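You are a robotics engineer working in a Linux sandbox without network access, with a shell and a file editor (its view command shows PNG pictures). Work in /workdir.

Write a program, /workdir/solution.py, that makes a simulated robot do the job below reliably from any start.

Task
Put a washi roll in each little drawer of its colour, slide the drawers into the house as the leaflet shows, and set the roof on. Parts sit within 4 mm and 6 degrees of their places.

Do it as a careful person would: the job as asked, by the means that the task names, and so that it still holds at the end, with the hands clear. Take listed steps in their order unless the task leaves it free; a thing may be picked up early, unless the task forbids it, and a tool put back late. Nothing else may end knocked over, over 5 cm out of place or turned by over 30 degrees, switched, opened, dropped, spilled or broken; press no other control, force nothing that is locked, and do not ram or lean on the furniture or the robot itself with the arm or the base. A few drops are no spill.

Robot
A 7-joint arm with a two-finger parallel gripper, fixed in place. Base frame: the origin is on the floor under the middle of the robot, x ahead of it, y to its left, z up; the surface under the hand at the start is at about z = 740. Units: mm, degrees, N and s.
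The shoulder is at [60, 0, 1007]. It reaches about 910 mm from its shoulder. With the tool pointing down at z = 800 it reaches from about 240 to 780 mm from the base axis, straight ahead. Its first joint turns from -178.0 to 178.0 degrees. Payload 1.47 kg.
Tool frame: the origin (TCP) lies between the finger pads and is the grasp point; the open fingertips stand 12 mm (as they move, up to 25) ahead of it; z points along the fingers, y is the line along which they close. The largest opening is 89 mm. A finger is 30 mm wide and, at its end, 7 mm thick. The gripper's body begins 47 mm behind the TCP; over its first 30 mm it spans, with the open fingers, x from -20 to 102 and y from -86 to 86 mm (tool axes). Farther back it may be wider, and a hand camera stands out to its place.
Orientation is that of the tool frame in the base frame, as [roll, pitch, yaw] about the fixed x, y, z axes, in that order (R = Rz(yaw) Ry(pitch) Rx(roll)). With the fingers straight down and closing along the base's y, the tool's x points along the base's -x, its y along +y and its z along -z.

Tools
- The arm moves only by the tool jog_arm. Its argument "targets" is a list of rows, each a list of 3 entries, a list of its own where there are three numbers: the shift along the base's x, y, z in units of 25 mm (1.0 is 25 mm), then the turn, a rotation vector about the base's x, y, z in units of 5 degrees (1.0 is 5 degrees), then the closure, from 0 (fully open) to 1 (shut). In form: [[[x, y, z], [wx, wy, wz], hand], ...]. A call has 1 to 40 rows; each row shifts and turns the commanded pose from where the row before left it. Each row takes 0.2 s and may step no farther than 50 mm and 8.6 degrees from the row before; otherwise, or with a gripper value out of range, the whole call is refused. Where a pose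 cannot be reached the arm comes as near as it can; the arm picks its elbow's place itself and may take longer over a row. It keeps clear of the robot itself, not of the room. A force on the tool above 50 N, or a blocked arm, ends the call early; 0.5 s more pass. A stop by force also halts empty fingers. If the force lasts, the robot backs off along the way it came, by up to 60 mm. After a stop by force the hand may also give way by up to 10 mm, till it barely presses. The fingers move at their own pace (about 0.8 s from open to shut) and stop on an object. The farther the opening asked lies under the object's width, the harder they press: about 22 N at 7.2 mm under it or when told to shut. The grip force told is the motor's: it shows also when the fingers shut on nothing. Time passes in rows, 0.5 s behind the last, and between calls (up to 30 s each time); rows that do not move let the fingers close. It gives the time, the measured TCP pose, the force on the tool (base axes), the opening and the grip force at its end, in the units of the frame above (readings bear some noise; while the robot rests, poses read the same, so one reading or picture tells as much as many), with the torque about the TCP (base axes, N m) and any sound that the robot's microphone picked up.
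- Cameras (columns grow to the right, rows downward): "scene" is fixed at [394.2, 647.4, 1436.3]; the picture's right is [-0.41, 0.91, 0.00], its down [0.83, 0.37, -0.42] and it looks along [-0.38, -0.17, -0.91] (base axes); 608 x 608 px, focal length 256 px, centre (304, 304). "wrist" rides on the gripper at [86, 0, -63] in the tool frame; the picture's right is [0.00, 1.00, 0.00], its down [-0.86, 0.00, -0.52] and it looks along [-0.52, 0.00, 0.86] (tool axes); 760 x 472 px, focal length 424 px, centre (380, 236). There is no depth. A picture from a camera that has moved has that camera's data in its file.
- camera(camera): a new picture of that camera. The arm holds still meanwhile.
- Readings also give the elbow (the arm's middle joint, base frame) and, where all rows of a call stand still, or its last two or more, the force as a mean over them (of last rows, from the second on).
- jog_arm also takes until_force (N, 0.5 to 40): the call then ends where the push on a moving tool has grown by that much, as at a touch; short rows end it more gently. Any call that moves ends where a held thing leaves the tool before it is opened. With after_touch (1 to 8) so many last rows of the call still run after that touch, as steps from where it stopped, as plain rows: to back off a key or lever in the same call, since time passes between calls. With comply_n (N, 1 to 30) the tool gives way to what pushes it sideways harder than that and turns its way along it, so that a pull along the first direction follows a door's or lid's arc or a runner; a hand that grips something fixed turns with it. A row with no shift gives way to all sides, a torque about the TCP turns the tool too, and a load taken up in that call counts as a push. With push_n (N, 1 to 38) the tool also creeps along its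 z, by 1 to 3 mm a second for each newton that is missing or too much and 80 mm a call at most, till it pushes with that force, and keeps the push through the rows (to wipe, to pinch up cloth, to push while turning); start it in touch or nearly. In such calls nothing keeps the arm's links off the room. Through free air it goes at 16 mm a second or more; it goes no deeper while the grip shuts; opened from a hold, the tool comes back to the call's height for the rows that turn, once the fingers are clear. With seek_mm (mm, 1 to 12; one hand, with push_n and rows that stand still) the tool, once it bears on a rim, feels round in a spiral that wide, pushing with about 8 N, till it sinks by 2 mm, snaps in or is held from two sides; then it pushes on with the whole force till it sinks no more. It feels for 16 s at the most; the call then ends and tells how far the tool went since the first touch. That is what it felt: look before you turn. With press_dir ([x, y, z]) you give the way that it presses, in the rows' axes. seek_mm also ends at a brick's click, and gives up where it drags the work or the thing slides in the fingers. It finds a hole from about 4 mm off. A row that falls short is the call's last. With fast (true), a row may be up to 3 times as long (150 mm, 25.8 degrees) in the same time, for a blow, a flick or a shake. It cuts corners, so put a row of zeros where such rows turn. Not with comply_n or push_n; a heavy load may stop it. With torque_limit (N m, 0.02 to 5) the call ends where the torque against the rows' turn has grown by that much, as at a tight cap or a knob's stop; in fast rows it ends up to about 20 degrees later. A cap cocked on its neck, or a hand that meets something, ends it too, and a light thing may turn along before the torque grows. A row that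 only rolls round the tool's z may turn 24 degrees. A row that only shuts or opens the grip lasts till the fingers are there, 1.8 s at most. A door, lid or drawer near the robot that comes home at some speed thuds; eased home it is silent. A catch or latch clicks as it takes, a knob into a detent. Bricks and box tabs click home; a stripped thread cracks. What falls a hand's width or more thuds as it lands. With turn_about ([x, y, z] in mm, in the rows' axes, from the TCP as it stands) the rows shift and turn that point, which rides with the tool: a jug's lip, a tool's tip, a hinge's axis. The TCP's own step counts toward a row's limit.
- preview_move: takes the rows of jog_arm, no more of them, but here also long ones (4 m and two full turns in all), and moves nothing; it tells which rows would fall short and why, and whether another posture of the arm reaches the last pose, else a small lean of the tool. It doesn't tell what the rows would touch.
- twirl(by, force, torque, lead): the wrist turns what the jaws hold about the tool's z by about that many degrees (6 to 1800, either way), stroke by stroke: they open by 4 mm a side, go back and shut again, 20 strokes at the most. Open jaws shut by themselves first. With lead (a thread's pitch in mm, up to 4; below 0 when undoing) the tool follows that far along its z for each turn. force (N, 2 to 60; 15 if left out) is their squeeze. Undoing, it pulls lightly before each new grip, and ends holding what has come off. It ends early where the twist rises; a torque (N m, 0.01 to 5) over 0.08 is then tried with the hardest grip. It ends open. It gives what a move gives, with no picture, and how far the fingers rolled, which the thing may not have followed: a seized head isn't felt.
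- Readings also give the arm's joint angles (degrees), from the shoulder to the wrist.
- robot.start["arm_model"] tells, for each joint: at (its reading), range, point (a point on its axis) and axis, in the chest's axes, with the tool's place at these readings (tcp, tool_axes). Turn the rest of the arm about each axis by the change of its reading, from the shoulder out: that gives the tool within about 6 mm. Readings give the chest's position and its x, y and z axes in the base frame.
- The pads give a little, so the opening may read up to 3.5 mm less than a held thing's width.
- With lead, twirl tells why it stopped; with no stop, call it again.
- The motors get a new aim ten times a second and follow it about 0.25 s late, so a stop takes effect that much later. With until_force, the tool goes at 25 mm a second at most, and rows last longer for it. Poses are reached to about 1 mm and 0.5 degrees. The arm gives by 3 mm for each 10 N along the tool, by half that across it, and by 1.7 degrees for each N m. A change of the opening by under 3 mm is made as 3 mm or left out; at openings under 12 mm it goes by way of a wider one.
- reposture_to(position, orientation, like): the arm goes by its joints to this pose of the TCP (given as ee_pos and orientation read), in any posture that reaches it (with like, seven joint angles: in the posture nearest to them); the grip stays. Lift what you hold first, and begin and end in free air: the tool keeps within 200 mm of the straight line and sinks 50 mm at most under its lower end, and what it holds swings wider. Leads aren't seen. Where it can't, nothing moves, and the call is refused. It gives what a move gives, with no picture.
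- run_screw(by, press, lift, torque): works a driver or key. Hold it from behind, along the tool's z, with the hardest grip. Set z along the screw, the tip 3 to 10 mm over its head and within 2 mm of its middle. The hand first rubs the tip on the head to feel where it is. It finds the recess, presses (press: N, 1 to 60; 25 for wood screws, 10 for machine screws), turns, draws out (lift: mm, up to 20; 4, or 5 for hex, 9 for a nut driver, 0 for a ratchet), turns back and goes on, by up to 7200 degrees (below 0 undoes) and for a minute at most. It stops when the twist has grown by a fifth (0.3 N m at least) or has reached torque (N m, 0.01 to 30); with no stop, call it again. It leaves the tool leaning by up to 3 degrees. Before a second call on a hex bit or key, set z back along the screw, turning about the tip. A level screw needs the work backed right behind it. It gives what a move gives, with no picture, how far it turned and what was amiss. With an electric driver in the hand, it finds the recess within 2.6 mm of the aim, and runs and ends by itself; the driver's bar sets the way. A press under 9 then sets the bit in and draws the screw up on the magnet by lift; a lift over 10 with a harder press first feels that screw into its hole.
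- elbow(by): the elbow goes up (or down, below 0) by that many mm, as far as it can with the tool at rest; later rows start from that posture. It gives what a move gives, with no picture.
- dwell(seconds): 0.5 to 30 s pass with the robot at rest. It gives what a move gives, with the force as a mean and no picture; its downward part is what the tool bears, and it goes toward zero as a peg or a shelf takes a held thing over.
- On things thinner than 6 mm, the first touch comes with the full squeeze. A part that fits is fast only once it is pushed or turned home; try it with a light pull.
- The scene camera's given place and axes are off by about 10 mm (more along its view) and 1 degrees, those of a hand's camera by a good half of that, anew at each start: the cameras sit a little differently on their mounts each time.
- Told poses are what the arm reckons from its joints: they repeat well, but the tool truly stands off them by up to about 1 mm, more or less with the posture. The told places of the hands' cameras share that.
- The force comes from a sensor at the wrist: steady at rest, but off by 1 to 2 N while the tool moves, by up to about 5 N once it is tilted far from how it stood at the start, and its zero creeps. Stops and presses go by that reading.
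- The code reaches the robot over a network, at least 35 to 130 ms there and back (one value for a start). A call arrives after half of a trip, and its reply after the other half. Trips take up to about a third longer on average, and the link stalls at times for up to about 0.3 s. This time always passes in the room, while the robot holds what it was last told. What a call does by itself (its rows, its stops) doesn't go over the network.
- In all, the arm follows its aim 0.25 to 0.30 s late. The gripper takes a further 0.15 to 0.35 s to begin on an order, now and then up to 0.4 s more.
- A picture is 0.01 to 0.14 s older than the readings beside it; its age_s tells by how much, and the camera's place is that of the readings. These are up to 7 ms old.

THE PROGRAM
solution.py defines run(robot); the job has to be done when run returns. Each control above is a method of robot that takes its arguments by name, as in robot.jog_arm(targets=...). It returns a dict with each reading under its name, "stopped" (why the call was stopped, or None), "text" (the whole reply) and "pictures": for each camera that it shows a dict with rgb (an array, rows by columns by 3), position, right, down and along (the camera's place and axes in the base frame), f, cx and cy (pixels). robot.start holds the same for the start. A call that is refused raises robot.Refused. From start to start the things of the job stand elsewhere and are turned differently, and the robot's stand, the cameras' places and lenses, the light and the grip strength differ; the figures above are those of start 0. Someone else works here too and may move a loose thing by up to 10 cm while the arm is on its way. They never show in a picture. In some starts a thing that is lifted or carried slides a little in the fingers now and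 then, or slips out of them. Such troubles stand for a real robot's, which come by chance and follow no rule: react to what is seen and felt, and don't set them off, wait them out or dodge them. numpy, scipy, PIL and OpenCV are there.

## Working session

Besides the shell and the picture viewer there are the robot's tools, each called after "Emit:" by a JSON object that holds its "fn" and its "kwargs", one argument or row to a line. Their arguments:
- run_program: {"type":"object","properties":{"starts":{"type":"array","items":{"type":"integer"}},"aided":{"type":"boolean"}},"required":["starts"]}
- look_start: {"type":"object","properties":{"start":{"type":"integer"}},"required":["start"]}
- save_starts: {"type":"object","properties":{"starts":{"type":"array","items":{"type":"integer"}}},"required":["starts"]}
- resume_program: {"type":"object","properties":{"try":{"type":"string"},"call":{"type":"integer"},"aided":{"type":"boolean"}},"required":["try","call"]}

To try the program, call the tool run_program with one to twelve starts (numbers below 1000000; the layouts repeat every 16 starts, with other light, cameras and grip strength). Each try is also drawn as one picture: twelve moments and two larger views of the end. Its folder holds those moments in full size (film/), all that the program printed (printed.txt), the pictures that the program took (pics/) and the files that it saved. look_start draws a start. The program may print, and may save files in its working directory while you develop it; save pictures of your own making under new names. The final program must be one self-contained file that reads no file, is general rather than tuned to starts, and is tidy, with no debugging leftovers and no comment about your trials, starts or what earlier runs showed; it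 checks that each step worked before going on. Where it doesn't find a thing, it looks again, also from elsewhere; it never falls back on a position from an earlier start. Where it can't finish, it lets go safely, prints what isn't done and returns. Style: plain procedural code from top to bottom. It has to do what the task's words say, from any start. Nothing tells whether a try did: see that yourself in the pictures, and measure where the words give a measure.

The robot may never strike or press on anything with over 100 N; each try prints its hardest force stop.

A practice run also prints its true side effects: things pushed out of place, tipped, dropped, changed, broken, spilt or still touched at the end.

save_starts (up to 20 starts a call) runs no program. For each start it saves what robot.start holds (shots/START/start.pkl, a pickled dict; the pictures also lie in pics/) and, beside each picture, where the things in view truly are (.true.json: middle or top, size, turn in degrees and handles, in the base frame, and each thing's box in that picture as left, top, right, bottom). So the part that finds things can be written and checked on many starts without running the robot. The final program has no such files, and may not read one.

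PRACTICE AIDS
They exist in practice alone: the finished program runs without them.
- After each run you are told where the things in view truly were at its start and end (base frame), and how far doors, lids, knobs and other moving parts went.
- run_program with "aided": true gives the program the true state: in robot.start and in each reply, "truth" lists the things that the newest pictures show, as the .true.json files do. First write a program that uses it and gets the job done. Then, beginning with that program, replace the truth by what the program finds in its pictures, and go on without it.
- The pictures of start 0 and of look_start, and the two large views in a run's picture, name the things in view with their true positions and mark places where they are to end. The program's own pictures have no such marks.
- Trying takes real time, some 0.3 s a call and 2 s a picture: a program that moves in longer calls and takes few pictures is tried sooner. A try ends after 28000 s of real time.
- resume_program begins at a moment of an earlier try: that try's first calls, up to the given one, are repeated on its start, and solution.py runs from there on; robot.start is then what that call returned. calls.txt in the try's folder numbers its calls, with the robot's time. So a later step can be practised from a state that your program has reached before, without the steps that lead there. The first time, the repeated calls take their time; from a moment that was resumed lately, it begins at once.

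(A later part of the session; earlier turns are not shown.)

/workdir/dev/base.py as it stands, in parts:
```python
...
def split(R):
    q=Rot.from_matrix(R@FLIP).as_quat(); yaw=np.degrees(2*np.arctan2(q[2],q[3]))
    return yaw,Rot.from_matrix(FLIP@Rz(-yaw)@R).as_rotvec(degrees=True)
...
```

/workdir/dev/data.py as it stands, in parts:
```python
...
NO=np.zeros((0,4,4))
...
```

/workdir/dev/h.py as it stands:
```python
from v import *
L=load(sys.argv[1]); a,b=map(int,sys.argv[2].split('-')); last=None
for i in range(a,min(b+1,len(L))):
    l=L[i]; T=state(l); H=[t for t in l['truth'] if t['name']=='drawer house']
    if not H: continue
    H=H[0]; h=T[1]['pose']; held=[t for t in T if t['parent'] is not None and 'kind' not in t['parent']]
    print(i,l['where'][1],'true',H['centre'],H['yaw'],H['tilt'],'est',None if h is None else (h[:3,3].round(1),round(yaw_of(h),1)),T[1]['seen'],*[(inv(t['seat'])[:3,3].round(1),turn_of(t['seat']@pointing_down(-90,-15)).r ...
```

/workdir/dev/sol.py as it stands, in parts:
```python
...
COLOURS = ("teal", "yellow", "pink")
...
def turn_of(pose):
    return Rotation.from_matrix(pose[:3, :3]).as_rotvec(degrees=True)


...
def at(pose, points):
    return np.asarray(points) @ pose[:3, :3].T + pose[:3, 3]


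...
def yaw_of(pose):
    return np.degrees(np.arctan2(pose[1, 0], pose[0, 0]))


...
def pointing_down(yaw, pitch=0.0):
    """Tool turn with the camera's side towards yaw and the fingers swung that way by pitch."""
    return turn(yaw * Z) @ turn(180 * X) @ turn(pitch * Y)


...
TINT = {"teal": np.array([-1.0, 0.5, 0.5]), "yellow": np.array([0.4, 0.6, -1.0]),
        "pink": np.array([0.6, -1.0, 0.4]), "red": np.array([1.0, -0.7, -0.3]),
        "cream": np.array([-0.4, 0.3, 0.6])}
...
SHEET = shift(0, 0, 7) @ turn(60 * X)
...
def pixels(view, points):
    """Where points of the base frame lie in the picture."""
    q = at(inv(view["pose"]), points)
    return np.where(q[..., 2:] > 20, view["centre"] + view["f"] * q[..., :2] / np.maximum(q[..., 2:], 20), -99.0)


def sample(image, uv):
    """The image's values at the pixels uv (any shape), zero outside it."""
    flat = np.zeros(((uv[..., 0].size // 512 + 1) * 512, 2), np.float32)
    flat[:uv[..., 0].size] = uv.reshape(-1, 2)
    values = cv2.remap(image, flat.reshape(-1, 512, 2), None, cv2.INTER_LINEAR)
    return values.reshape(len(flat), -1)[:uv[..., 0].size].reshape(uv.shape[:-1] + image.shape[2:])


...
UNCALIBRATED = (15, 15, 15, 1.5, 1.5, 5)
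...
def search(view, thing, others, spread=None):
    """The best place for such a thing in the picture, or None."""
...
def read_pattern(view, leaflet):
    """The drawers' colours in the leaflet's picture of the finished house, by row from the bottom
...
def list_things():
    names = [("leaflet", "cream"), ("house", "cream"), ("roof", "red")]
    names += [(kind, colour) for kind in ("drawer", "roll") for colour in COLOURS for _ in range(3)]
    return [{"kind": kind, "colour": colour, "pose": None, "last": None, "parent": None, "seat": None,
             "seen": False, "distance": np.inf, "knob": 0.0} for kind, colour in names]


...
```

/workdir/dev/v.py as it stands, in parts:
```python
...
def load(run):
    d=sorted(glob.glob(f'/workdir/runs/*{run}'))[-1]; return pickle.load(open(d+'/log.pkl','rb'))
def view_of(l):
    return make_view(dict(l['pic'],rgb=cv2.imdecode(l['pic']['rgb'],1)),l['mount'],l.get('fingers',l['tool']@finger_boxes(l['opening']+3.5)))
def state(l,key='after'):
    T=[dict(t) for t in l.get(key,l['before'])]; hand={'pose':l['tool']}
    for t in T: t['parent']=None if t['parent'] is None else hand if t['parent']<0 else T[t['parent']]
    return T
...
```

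Emit:
{"fn": "run_program", "kwargs": {
  "starts": [32,42],
  "aided": true
}}

```text
start 32: the program ran to its end; ended at 709 s after 450 calls; force stops 0; side effects: none; picture: runs/013_start32/film.png
truly, at the start (base frame, mm): drawer house middle [172.0, 600.0, 789.0], turned -29.0 degrees; teal matchbox tray middle [-209.0, 467.0, 757.0], turned 111.0 degrees; teal washi roll middle [477.0, 493.0, 753.0], turned 105.0 degrees; yellow matchbox tray middle [-4.0, 496.0, 757.0], turned 176.0 degrees; yellow washi roll middle [432.0, 406.0, 751.0], turned 91.0 degrees; pink matchbox tray middle [-96.0, 646.0, 757.0], turned -1.0 degrees; yellow matchbox tray middle [-248.0, 543.0, 757.0], turned 79.0 degrees; pink matchbox tray middle [-176.0, 647.0, 757.0], turned -1.0 degrees; pink washi roll middle [563.0, 441.0, 753.0], turned -111.0 degrees; teal matchbox tray middle [-118.0, 448.0, 757.0], turned -83.0 degrees; teal washi roll middle [539.0, 492.0, 753.0], turned -170.0 degrees; pink matchbox tray middle [-98.0, 551.0, 757.0], turned -1.0 degrees; pink washi roll middle [495.0, 403.0, 751.0], turned -106.0 degrees; teal matchbox tray middle [-16.0, 403.0, 757.0], turned 107.0 degrees; yellow matchbox tray middle [-178.0, 552.0, 757.0], turned -1.0 degrees; yellow washi roll middle [471.0, 545.0, 753.0], turned 99.0 degrees
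truly, at the end (base frame, mm): drawer house middle [162.0, 589.0, 789.0], turned -26.0 degrees; teal matchbox tray middle [-209.0, 467.0, 757.0], turned 111.0 degrees; yellow washi roll middle [432.0, 406.0, 751.0], turned 91.0 degrees; pink matchbox tray middle [-96.0, 646.0, 757.0], turned -1.0 degrees; yellow washi roll middle [368.0, 595.0, 753.0], turned 124.0 degrees; teal matchbox tray middle [-118.0, 448.0, 757.0], turned -83.0 degrees; pink matchbox tray middle [-98.0, 551.0, 757.0], turned -1.0 degrees; teal washi roll middle [306.0, 599.0, 753.0], turned 117.0 degrees; card roof middle [162.0, 588.0, 856.0], turned 154.0 degrees; drawer house leaflet middle [192.0, 878.0, 873.0], turned 0.0 degrees; drawer house parts board middle [438.0, 565.0, 743.0], turned -2.0 degrees; drawer house parts board middle [-118.0, 551.0, 743.0], turned -1.0 degrees
1] [-0.62, -0.69, 0.32] | 
out 23.0 out 20.0 out -0.5 
-4 [-0.2  0.1  0.7] [ 0.1 -0.1 -0.2] [-0.61, -0.66, 0.52] | 1.2 [0.8 0.6 0.2] [ 0.1 -0.1 -0.2] [-0.41, -0.61, 0.61] | 2.2 [ 0.   0.4 -0.6] [ 0.1 -0.1 -0.2] [-0.13, -0.41, 0.5] | 5 [ 0.3 -0.7  0.3] [ 0.2  0.4 -0.2] [-0.35, -0.47, 0.46] | 9 [ 0.1  0.7 -0.2] [ 0.2 -0.1 -0.3] [-0.39, -0.59, 0.28] | 28 [-0.1 -1.1  0.3] [-0.3  0.1  0.1] [-0.41, -0.34, 0.43] | 
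out 25.5 out -0.5 
-4 [-0.1  0.2  0. ] [ 0.  -0.  -0.1] [-0.2, -0.45, 0.51] | 1.2 [ 0.1 -0.2  0. ] [ 0.  -0.  -0.1] [-0.16, -0.57, 0.52] | 2.2 [0.1 0.  0.3] [ 0.  -0.  -0.1] [-0.28, -0.59, 0.28] | 5 [-1.2 -0.4  0.1] [ 0.1 -0.1  0. ] [-0.16, -0.61, 0.12] | 9 [ 0.5 -0.9 -0.3] [-0.4 -0.2 -0.4] [-0.31, -0.65, 0.17] | 28 [ 0.2 -0.4 -0.4] [0.2 0.1 0.2] [-0.14, -0.98, 0.31] | 
out 21.5 out -1.5 
seat [-0.4  0.4  2.6] lean 1
-4 [-0.6 -0.3  1. ] [0.3 0.  0.2] [0.14, -0.51, 0.25] | 1.2 [-0.1 -0.7  0.2] [ 0.2 -0.4  0. ] [0.22, -0.41, 0.36] | 2.2 [ 0.2 -0.9 -0.1] [0.1 0.1 0.1] [0.11, -0.5, 0.11] | 5 [-0.3  0.  -0.1] [-0.3 -0.2  0.3] [-0.21, -0.94, -0.09] | 9 [ 0.4  0.2 -0.3] [-0.4  0.  -0.1] [-0.23, -0.37, 0.27] | MISSED
-4 [-0.3 -0.3 -0.3] [-0.   0.2  0.2] [-0.07, -0.49, 0.47] | 1.2 [-0.6  0.2 -0.5] [-0.   0.2  0.2] [0.17, -0.55, 0.3] | 2.2 [-0.4  0.  -0.4] [-0.3 -0.1  0.1] [0.08, -0.59, 0.47] | 5 [0.  0.2 0. ] [-0.  -0.2  0. ] [0.03, -0.84, -0.37] | 9 [-0.7  0.5 -0.4] [-0.2 -0.4  0.3] [-0.06, -0.61, 0.8] | MISSED
-4 [0.2 0.1 0. ] [-0.3  0.1 -0.2] [0.37, -0.8, 0.37] | 1.2 [ 0.   1.3 -0.3] [ 0.2 -0.2 -0.1] [-0.29, -1.08, 0.21] | 2.2 [-0.1 -0.1  0. ] [-0.4  0.   0.2] [-0.37, -0.82, 0.06] | 5 [-0.1  0.  -0.1] [0.  0.1 0. ] [-0.06, -0.95, -0.39] | 9 [-0.6  1.2  0.3] [ 0.2 -0.2  0.5] [-0.21, -0.4, 0.06] | MISSED
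-4 [-0.9 -0.2 -0.2] [-0.2 -0.3 -0.3] [-0.09, -0.37, 0.14] | 1.2 [-0.2  0.3  0.3] [ 0.   0.1 -0.2] [-0.1, -0.56, 0.1] | 2.2 [-0.2 -0.3  0.1] [-0.1  0.1 -0.2] [-0.17, -0.16, 0.15] | 5 [ 0.1  0.  -0.1] [ 0.2 -0.  -0.3] [-0.18, -0.57, 0.14] | 9 [ 0.7 -1.  -0.5] [-0.2 -0.  -0.2] [-0.33, -0.84, 0.38] | 28 [-0.8  0.2  0. ] [ 0.2 -0.2  0.4] [-0.42, -0.77, -0.09] | 
out 22.0 out -0.5 
roof seat [-10.6   0.7  41.4] [ -0.6 -29.1   0.1]
False
False
STOP 74 stopped in row 8: the force on the tool changed by as much as was asked; the commanded pose now lies on the row's line, as far along as the tool got [0.8, -1.8, 0.9] ['glide:674', 'set_roof:1176', 'run:1198', 'run:1252']
roof at [-0.1 -0.1 88.5] [0.8, -1.8, 0.9]
roof at [ 1.3 -1.3 87.1]
pictures 76 clock 709.2 real 597

start 42: the program crashed; ended at 127 s after 105 calls; force stops 0; side effects: none; picture: runs/013_start42/film.png
truly, at the start (base frame, mm): drawer house middle [179.0, 518.0, 789.0], turned -152.0 degrees; teal matchbox tray middle [-176.0, 373.0, 757.0], turned -94.0 degrees; teal washi roll middle [469.0, 344.0, 753.0], turned -154.0 degrees; yellow matchbox tray middle [32.0, 464.0, 757.0], turned -9.0 degrees; yellow washi roll middle [567.0, 530.0, 753.0], turned -173.0 degrees; pink matchbox tray middle [-65.0, 566.0, 757.0], turned 63.0 degrees; pink washi roll middle [477.0, 427.0, 753.0], turned 142.0 degrees; yellow matchbox tray middle [-237.0, 470.0, 756.0], turned -177.0 degrees; yellow washi roll middle [631.0, 369.0, 753.0], turned 114.0 degrees; pink matchbox tray middle [-143.0, 590.0, 757.0], turned -4.0 degrees; pink washi roll middle [571.0, 411.0, 753.0], turned -112.0 degrees; teal matchbox tray middle [30.0, 622.0, 757.0], turned -174.0 degrees; teal washi roll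 middle [388.0, 643.0, 751.0], turned -104.0 degrees; pink matchbox tray middle [-80.0, 471.0, 757.0], turned -55.0 degrees; pink washi roll middle [369.0, 478.0, 751.0], turned -114.0 degrees; teal matchbox tray middle [6.0, 373.0, 757.0], turned 131.0 degrees
truly, at the end (base frame, mm): drawer house middle [179.0, 518.0, 789.0], turned -152.0 degrees; teal matchbox tray middle [-176.0, 373.0, 757.0], turned -94.0 degrees; teal washi roll middle [469.0, 344.0, 753.0], turned -154.0 degrees; yellow matchbox tray middle [32.0, 464.0, 757.0], turned -9.0 degrees; yellow washi roll middle [567.0, 530.0, 753.0], turned -173.0 degrees; pink matchbox tray middle [-65.0, 566.0, 757.0], turned 63.0 degrees; pink washi roll middle [477.0, 427.0, 753.0], turned 142.0 degrees; yellow matchbox tray middle [-237.0, 470.0, 756.0], turned -177.0 degrees; yellow washi roll middle [631.0, 369.0, 753.0], turned 114.0 degrees; pink matchbox tray middle [-143.0, 590.0, 757.0], turned -4.0 degrees; pink washi roll middle [571.0, 411.0, 753.0], turned -112.0 degrees; teal matchbox tray middle [30.0, 622.0, 757.0], turned -174.0 degrees; teal washi roll middle [388.0, 643.0, 751.0], turned -104.0 degrees; pink matchbox tray middle [-80.0, 471.0, 757.0], turned -55.0 degrees; pink washi roll middle [369.0, 478.0, 751.0], turned -114.0 degrees; teal matchbox tray middle [6.0, 373.0, 757.0], turned 131.0 degrees
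None
calibrated True survey False
pictures 35 clock 127.2 real 100
Traceback (most recent call last):
  File "solution.py", line 1252, in run
    try: _run(_Robot(robot))
         ~~~~^^^^^^^^^^^^^^^
  File "solution.py", line 1194, in run
    rig["table"] = cv2.convexHull(np.float32([t["pose"][:2, 3] for t in things]))
                                              ~~~~~~~~~^^^^^^^
TypeError: 'NoneType' object is not subscriptable
```

```bash
cd /workdir/dev; head -9 ../runs/013_start32/printed.txt | cut -c1-500; python h.py 32 22-75 | sed 's/array//g; s/np.float64//g' | cut -c1-170
```

```text
typyptpty
calibrated True survey True
the yellow roll isn't where it was
-4 [-0.1 -0.1  0. ] [0.1 0.2 0.2] [-0.24, -0.36, 0.08] | 1.2 [0.1 0.1 0.3] [0.1 0.1 0.1] [-0.23, -0.43, 0.15] | 2.2 [-0.2 -0.1  0. ] [-0.1 -0.3  0.1] [-0.19, -0.5, 0.45] | 5 [-0.1  0.2  0.2] [0.1 0.  0.2] [-0.5, -0.39, -0.08] | 9 [-0.6  0.1 -0.5] [0.1 0.2 0.1] [-0.5, -0.38, 0.17] | 28 [0.3 0.1 0. ] [0.1 0.2 0.1] [-0.26, -0.53, -0.07] | 
out 22.5 out 0.0 
-4 [ 0.   0.8 -0.4] [-0.1 -0.4  0.2] [-0.28, -0.44, 0.13] | 1.2 [-0.6  0.3  0.6] [-0.2 -0.4  0.3] [-0.07, -0.46, -0.02] | 2.2 [-0.2 -0.1  0. ] [ 0.1  0.2 -0.2] [-0.34, -0.4, 0.65] | 5 [ 0.4 -0.6  0.1] [-0.1  0.2  0.3] [0.03, -0.46, -0.28] | 9 [-0.5 -0.5  0.1] [-0.3 -0.4  0.4] [-0.32, -0.84, 0.15] | MISSED
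-4 [-0.2  0.  -0.9] [-0.2 -0.4 -0. ] [-0.11, -0.53, 0.45] | 1.2 [-0.1  0.2  0.4] [0.1 0.1 0.1] [-0.7, -0.65, 0.26] | 2.2 [ 0.3  0.  -0.6] [-0.   0.1  0.1] [-0.76, -0.41, 0.43] | 5 [ 0.1 -0.1  0.1] [-0.2  0.  -0.4] [-0.05, -0.58, 0.28] | 9 [0.2 0.3 0.7] [ 0.5  0.1 -0.1] [-0.19, -0.47, -0.18] | 28 [ 0.1 -0.2 -0.2] [-0.2 -0.2 -0.1] [-0.62, -0.69, 0.32] | 
out 23.0 out 20.0 out -0.5 
-4 [-0.2  0.1  0.7] [ 0.1 -0.1 -0.2] [-0.61, -0.66, 0.52] | 1.2 [0.8 0.6 0.2] [ 0.1 -0.1 -0.2] [-0.41, -0.61, 0.61] | 2.2 [ 0.   0.4 -0.6] [ 0.1 -0.1 -0.2] [-0.13, -0.41, 0.5] | 5 [ 0.3 -0.7  0.3] [ 0.2  0.4 -0.2] [-0.35, -0.47, 0.46] | 9 [ 0.1  0.7 -0.2] [ 0.2 -0.1 -0.3] [-0.39, -0.59, 0.28] | 28 [-0.1 -1.1  0.3] [-0.3  0.1  0.1] [-0.41, -0.34, 0.43] | 
22 pick:986 true [172.0, 600.0, 789.0] -29.0 0 est (([172.5, 600.4, 739.1]), (-28.7)) False (([  0.4, -28.3,  31.2]), ([-0. , -0.1,  0.2]))
23 slide_in:1084 true [172.0, 600.0, 789.0] -29.0 0 est (([172.5, 600.4, 739.1]), (-28.7)) True (([  0. , -28.1,  30.9]), ([-0. ,  0.1,  0.2]))Traceback (most recent call last):
  File "/workdir/dev/h.py", line 7, in <module>
    print(i,l['where'][1],'true',H['centre'],H['yaw'],H['tilt'],'est',None if h is None else (h[:3,3].round(1),round(yaw_of(h),1)),T[1]['seen'],*[(inv(t['seat'])[:3,3].round(1),turn_of(t['seat']@pointing_down(-90,-15)).round(1)) for t in held if t['kind']=='drawer'])
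            ~~~~~~~~~~^^^
IndexError: list index out of range
```

```bash
cd /workdir/dev && python v.py 42 0-9 sc=0.4 nc=5 && cp t.png t2.png && python v.py 32 56-75 sc=0.5 nc=5
```

```text
(no output)
```

View /workdir/dev/t.png

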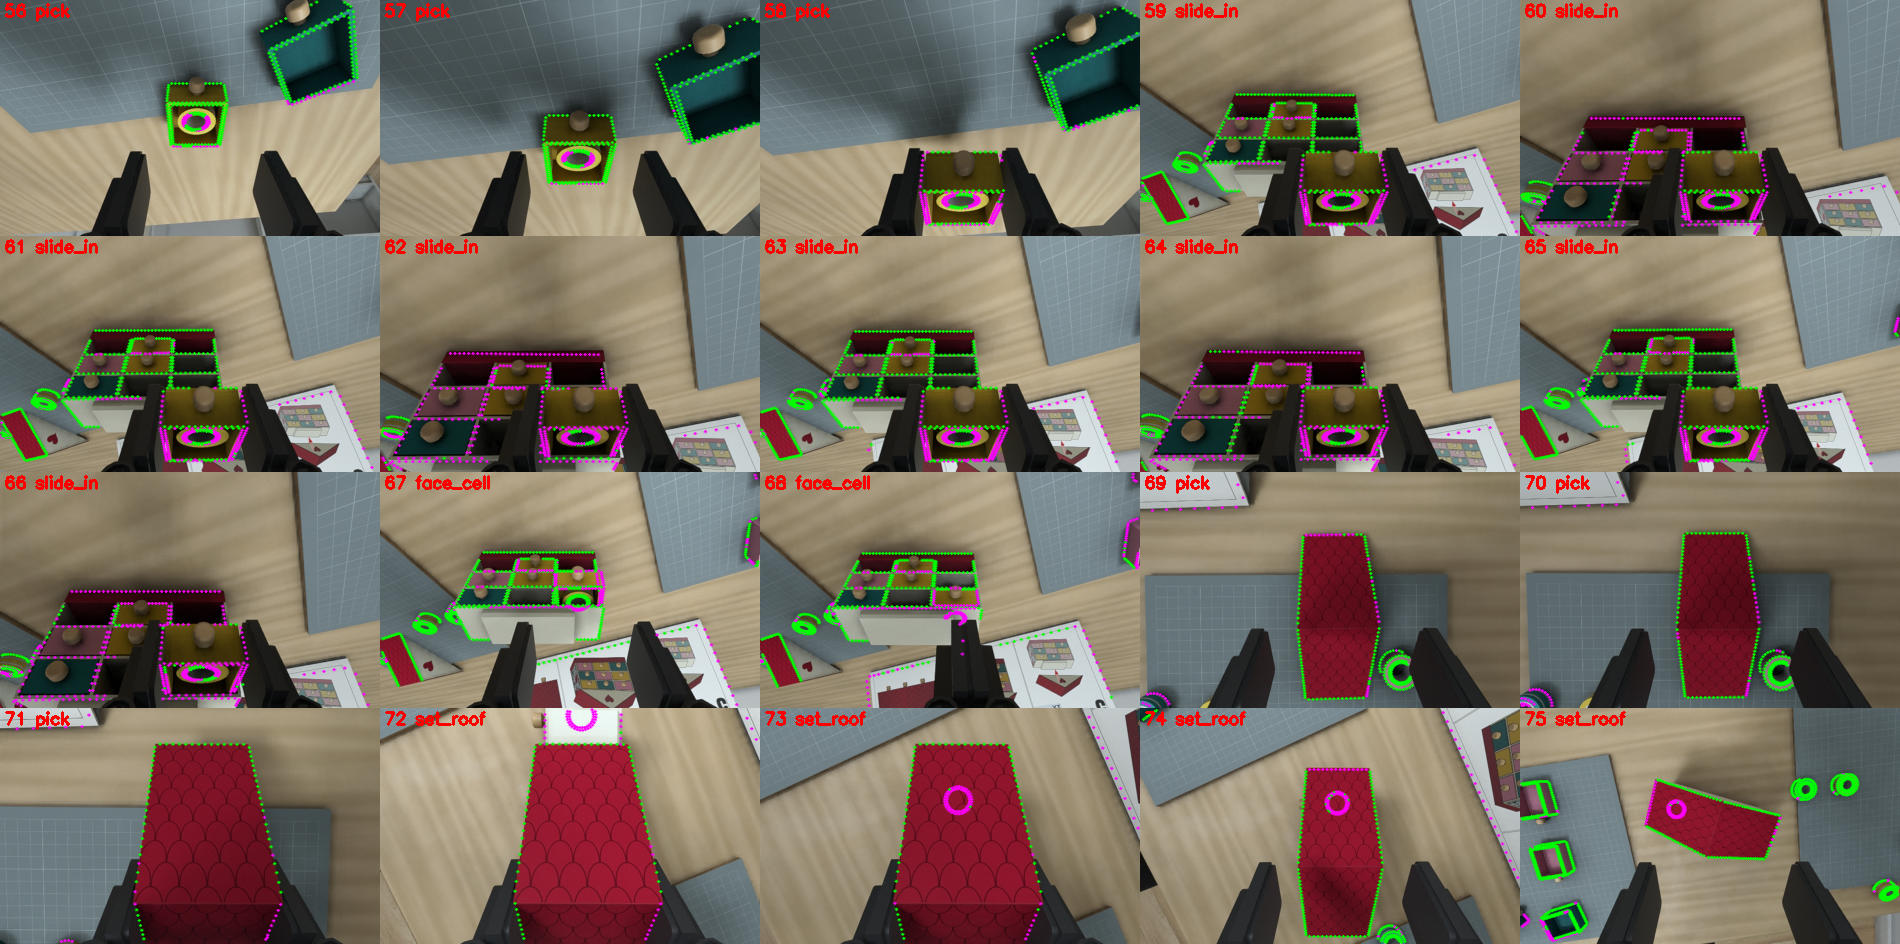

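View /workdir/dev/t2.png

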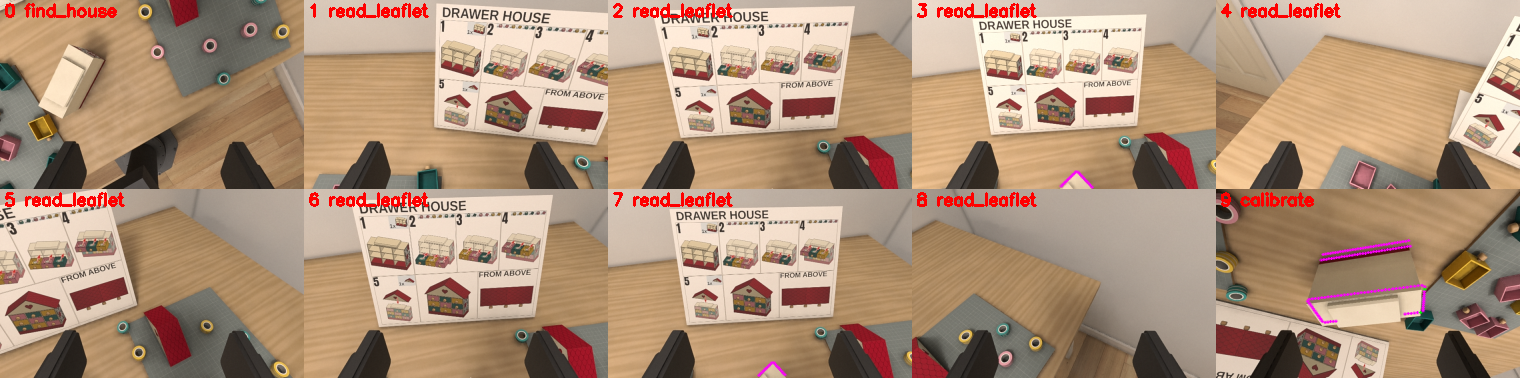

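```bash
cd /workdir/dev && cat > h.py <<'EOF'
from v import *
L=load(sys.argv[1]); a,b=map(int,sys.argv[2].split('-')); last=None
for i in range(a,min(b+1,len(L))):
    l=L[i]; w=l['where'][min(1,len(l['where'])-1)]; T=state(l); H=[t for t in l['truth'] or [] if t['name']=='drawer house']
    if 'pick' in w or 'fill' in w: continue
    H=H[0] if H else dict(centre=[0,0],yaw=0,tilt=0); h=L[min(i+1,len(L)-1)]['before'][1]['pose']; held=[t for t in T if t['parent'] is not None and 'kind' not in t['parent']]
    print(i,w,'true',H['centre'][:2],H['yaw'],H['tilt'],'est',None if h is None else '%s %.1f'%(h[:3,3],yaw_of(h)),*['%s %s'%(inv(t['seat'])[:3,3],turn_of(t['seat']@pointing_down(-90,-15))) for t in held if t['kind']=='drawer'])
EOF
python h.py 32 16-75 | cut -c1-140; python v.py 32 list 14-20
python - <<'EOF'
from v import *
L=load('42'); T=list_things(); ims=[]
for i in (2,3):
    v=view_of(L[i]); f=search(v,T[0],NO,UNCALIBRATED); print(f['support'],f['shown'],read_pattern(v,f))
    for row, column in itertools.product(range(3), range(3)):
        patch = [[-64.5 + 29.5 * column + dx, 40.5 + 14.7 * row - 5.6 * column - 0.19 * dx + dy, 0] for dx in (-10, -8, -6, 6, 8, 10) for dy in (-3, 0, 3)]
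        patch = at(f["pose"] @ SHEET, patch)
        print(np.round([np.median(sample(v["log"], pixels(v, patch)) @ TINT[c]) for c in COLOURS],2).tolist(),end=' ')
    print()
    print(sample(v['rgb'],pixels(v,at(f['pose']@SHEET,[[0,5,0],[100,280,0]]))))
EOF
```

```text
16 survey:859 true [172.0, 600.0] -29.0 0 est [172.5 600.4 739.1] -28.7
17 survey:859 true [172.0, 600.0] -29.0 0 est [172.5 600.4 739.1] -28.7
23 slide_in:1084 true [172.0, 600.0] -29.0 0 est [172.8 600.3 739.4] -28.8 [  0.  -28.1  30.9] [-0.   0.1  0.2]
24 slide_in:1094 true [173.0, 600.0] -29.0 0 est [172.8 600.3 739.4] -28.8 [  0.  -28.1  30.9] [-0.   0.1  0.2]
25 face_cell:1128 true [173.0, 600.0] -29.0 0 est [172.8 600.  739.7] -28.8
26 face_cell:1128 true [173.0, 600.0] -29.0 0 est [172.8 600.2 739.3] -28.7
30 slide_in:1084 true [173.0, 600.0] -29.0 0 est [172.9 600.1 739.5] -28.8 [ -0.1 -27.9  32.3] [0.2 0.  0.3]
31 slide_in:1094 true [171.0, 596.0] -30.0 0 est [171.5 596.2 739.7] -29.9 [ -0.1 -27.9  32.3] [0.2 0.  0.3]
32 slide_in:1084 true [171.0, 596.0] -30.0 0 est [171.7 596.2 739.6] -29.9 [ -0.  -27.7  31.9] [0.3 0.  0.4]
33 slide_in:1094 true [172.0, 596.0] -30.0 0 est [171.7 596.2 739.6] -29.9 [ -0.  -27.7  31.9] [0.3 0.  0.4]
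34 face_cell:1128 true [172.0, 596.0] -30.0 0 est [171.9 596.4 739.4] -29.9
35 face_cell:1128 true [172.0, 596.0] -30.0 0 est [171.6 596.7 739.5] -29.8
36 face_cell:1128 true [172.0, 596.0] -30.0 0 est [171.6 596.4 739.5] -29.8
40 slide_in:1084 true [172.0, 596.0] -30.0 0 est [171.8 596.8 739.6] -29.9 [ -0.1 -28.8  30.9] [ 0.1 -0.7  0.2]
41 slide_in:1094 true [171.0, 596.0] -30.0 0 est [171.8 596.8 739.6] -29.9 [ -0.1 -28.8  30.9] [ 0.1 -0.7  0.2]
42 face_cell:1128 true [172.0, 597.0] -29.0 0 est [172.1 597.  739.3] -29.5
43 face_cell:1128 true [172.0, 597.0] -29.0 0 est [172.  597.  739.5] -29.5
47 slide_in:1084 true [172.0, 597.0] -29.0 0 est [172.1 597.3 739.6] -29.4 [  0.2 -27.   30.7] [0.3 0.5 0. ]
48 slide_in:1094 true [172.0, 596.0] -29.0 0 est [172.1 597.3 739.6] -29.4 [  0.2 -27.   30.7] [0.3 0.5 0. ]
49 face_cell:1128 true [172.0, 596.0] -29.0 0 est [172.1 596.8 739.4] -29.5
50 face_cell:1128 true [172.0, 596.0] -29.0 0 est [172.3 596.7 739.6] -29.5
54 come_above:998 true [172.0, 596.0] -29.0 0 est [172.3 596.7 739.6] -29.5
59 slide_in:1084 true [172.0, 596.0] -29.0 0 est [172.1 596.2 739.5] -29.5 [  0.1 -27.4  31.6] [0.3 0.  0.5]
60 slide_in:1094 true [169.0, 595.0] -29.0 0 est [169.4 594.6 739.4] -29.3 [  0.1 -27.4  31.6] [0.3 0.  0.5]
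61 slide_in:1084 true [169.0, 594.0] -29.0 0 est [169.  594.3 739.5] -28.8 [ -0.1 -27.6  31.4] [0.3 0.1 0.4]
62 slide_in:1094 true [166.0, 592.0] -27.0 0 est [165.7 591.6 739.2] -27.3 [ -0.1 -27.6  31.4] [0.3 0.1 0.4]
63 slide_in:1084 true [166.0, 592.0] -27.0 0 est [165.5 591.6 739.3] -27.3 [  0.3 -27.2  32. ] [ 0.3 -0.   0.4]
64 slide_in:1094 true [163.0, 590.0] -26.0 0 est [163.3 589.9 739.3] -26.6 [  0.3 -27.2  32. ] [ 0.3 -0.   0.4]
65 slide_in:1084 true [163.0, 589.0] -26.0 0 est [162.7 588.7 739.6] -25.8 [  0.1 -27.2  31.5] [0.4 0.1 0.4]
66 slide_in:1094 true [161.0, 589.0] -26.0 0 est [162.7 588.7 739.6] -25.8 [  0.1 -27.2  31.5] [0.4 0.1 0.4]
67 face_cell:1128 true [162.0, 589.0] -26.0 0 est [161.3 588.5 739. ] -25.9
68 face_cell:1128 true [162.0, 589.0] -26.0 0 est [161.3 588.8 739.4] -25.9
72 set_roof:1170 true [162.0, 589.0] -26.0 0 est [161.3 588.8 739.4] -25.9
73 set_roof:1173 true [162.0, 589.0] -26.0 0 est [161.3 588.8 739.4] -25.9
74 set_roof:1180 true [162.0, 589.0] -26.0 0 est [161.3 588.8 739.4] -25.9
75 set_roof:1182 true [162.0, 589.0] -26.0 0 est [161.3 588.8 739.4] -25.9
14 60.4 look:792<survey:859 [ 463   41 1077    0    0   15] o 88.8 f [-0.5, -0.1, 0.1]
15 64.8 look:792<survey:859 [ 463   79 1077    0    0   15] o 88.8 f [-0.4, -0.4, 0.2]
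16 68.3 look:792<survey:859 [ 513   79 1054    0    0   45] o 88.8 f [-1.2, -0.9, -0.5]
17 72.2 look:792<survey:859 [ 513  108 1055    0    0   45] o 88.8 f [0.1, -1.4, -0.6]
18 83.2 look:792<pick:975<fill:1022 [680  53 844  -7   0   1] o 44.0 f [0.1, -0.5, 0.5]
19 86.2 look:792<pick:975<fill:1022 [683  53 808  -7   0   0] o 44.0 f [0.0, -0.3, 0.5]
20 98.9 look:792<pick:975<slide_in:1079 [ 581  114  838 -154   -4  -17] o 49.2 f [-0.1, -0.7, 0.4]
0.7984225150033305 0.975 None
[0.08, 0.05, -0.14] [-0.63, 0.79, -0.1] [-0.46, 0.19, 0.26] [-0.63, 0.79, -0.1] [-0.46, 0.2, 0.23] [0.12, 0.04, -0.15] [-0.45, 0.2, 0.23] [0.1, 0.05, -0.14] [-0.62, 0.79, -0.1] 
[[203.5 184.  166. ]
 [252.6 230.4 212.2]]
0.7742410773521577 0.9916666666666667 None
[0.07, 0.05, -0.13] [-0.63, 0.81, -0.11] [-0.46, 0.19, 0.27] [-0.62, 0.79, -0.1] [-0.46, 0.21, 0.23] [0.12, 0.04, -0.16] [-0.45, 0.2, 0.22] [0.12, 0.04, -0.15] [-0.63, 0.8, -0.1] 
[[232.  211.2 190.5]
 [254.1 244.8 225.3]]
```

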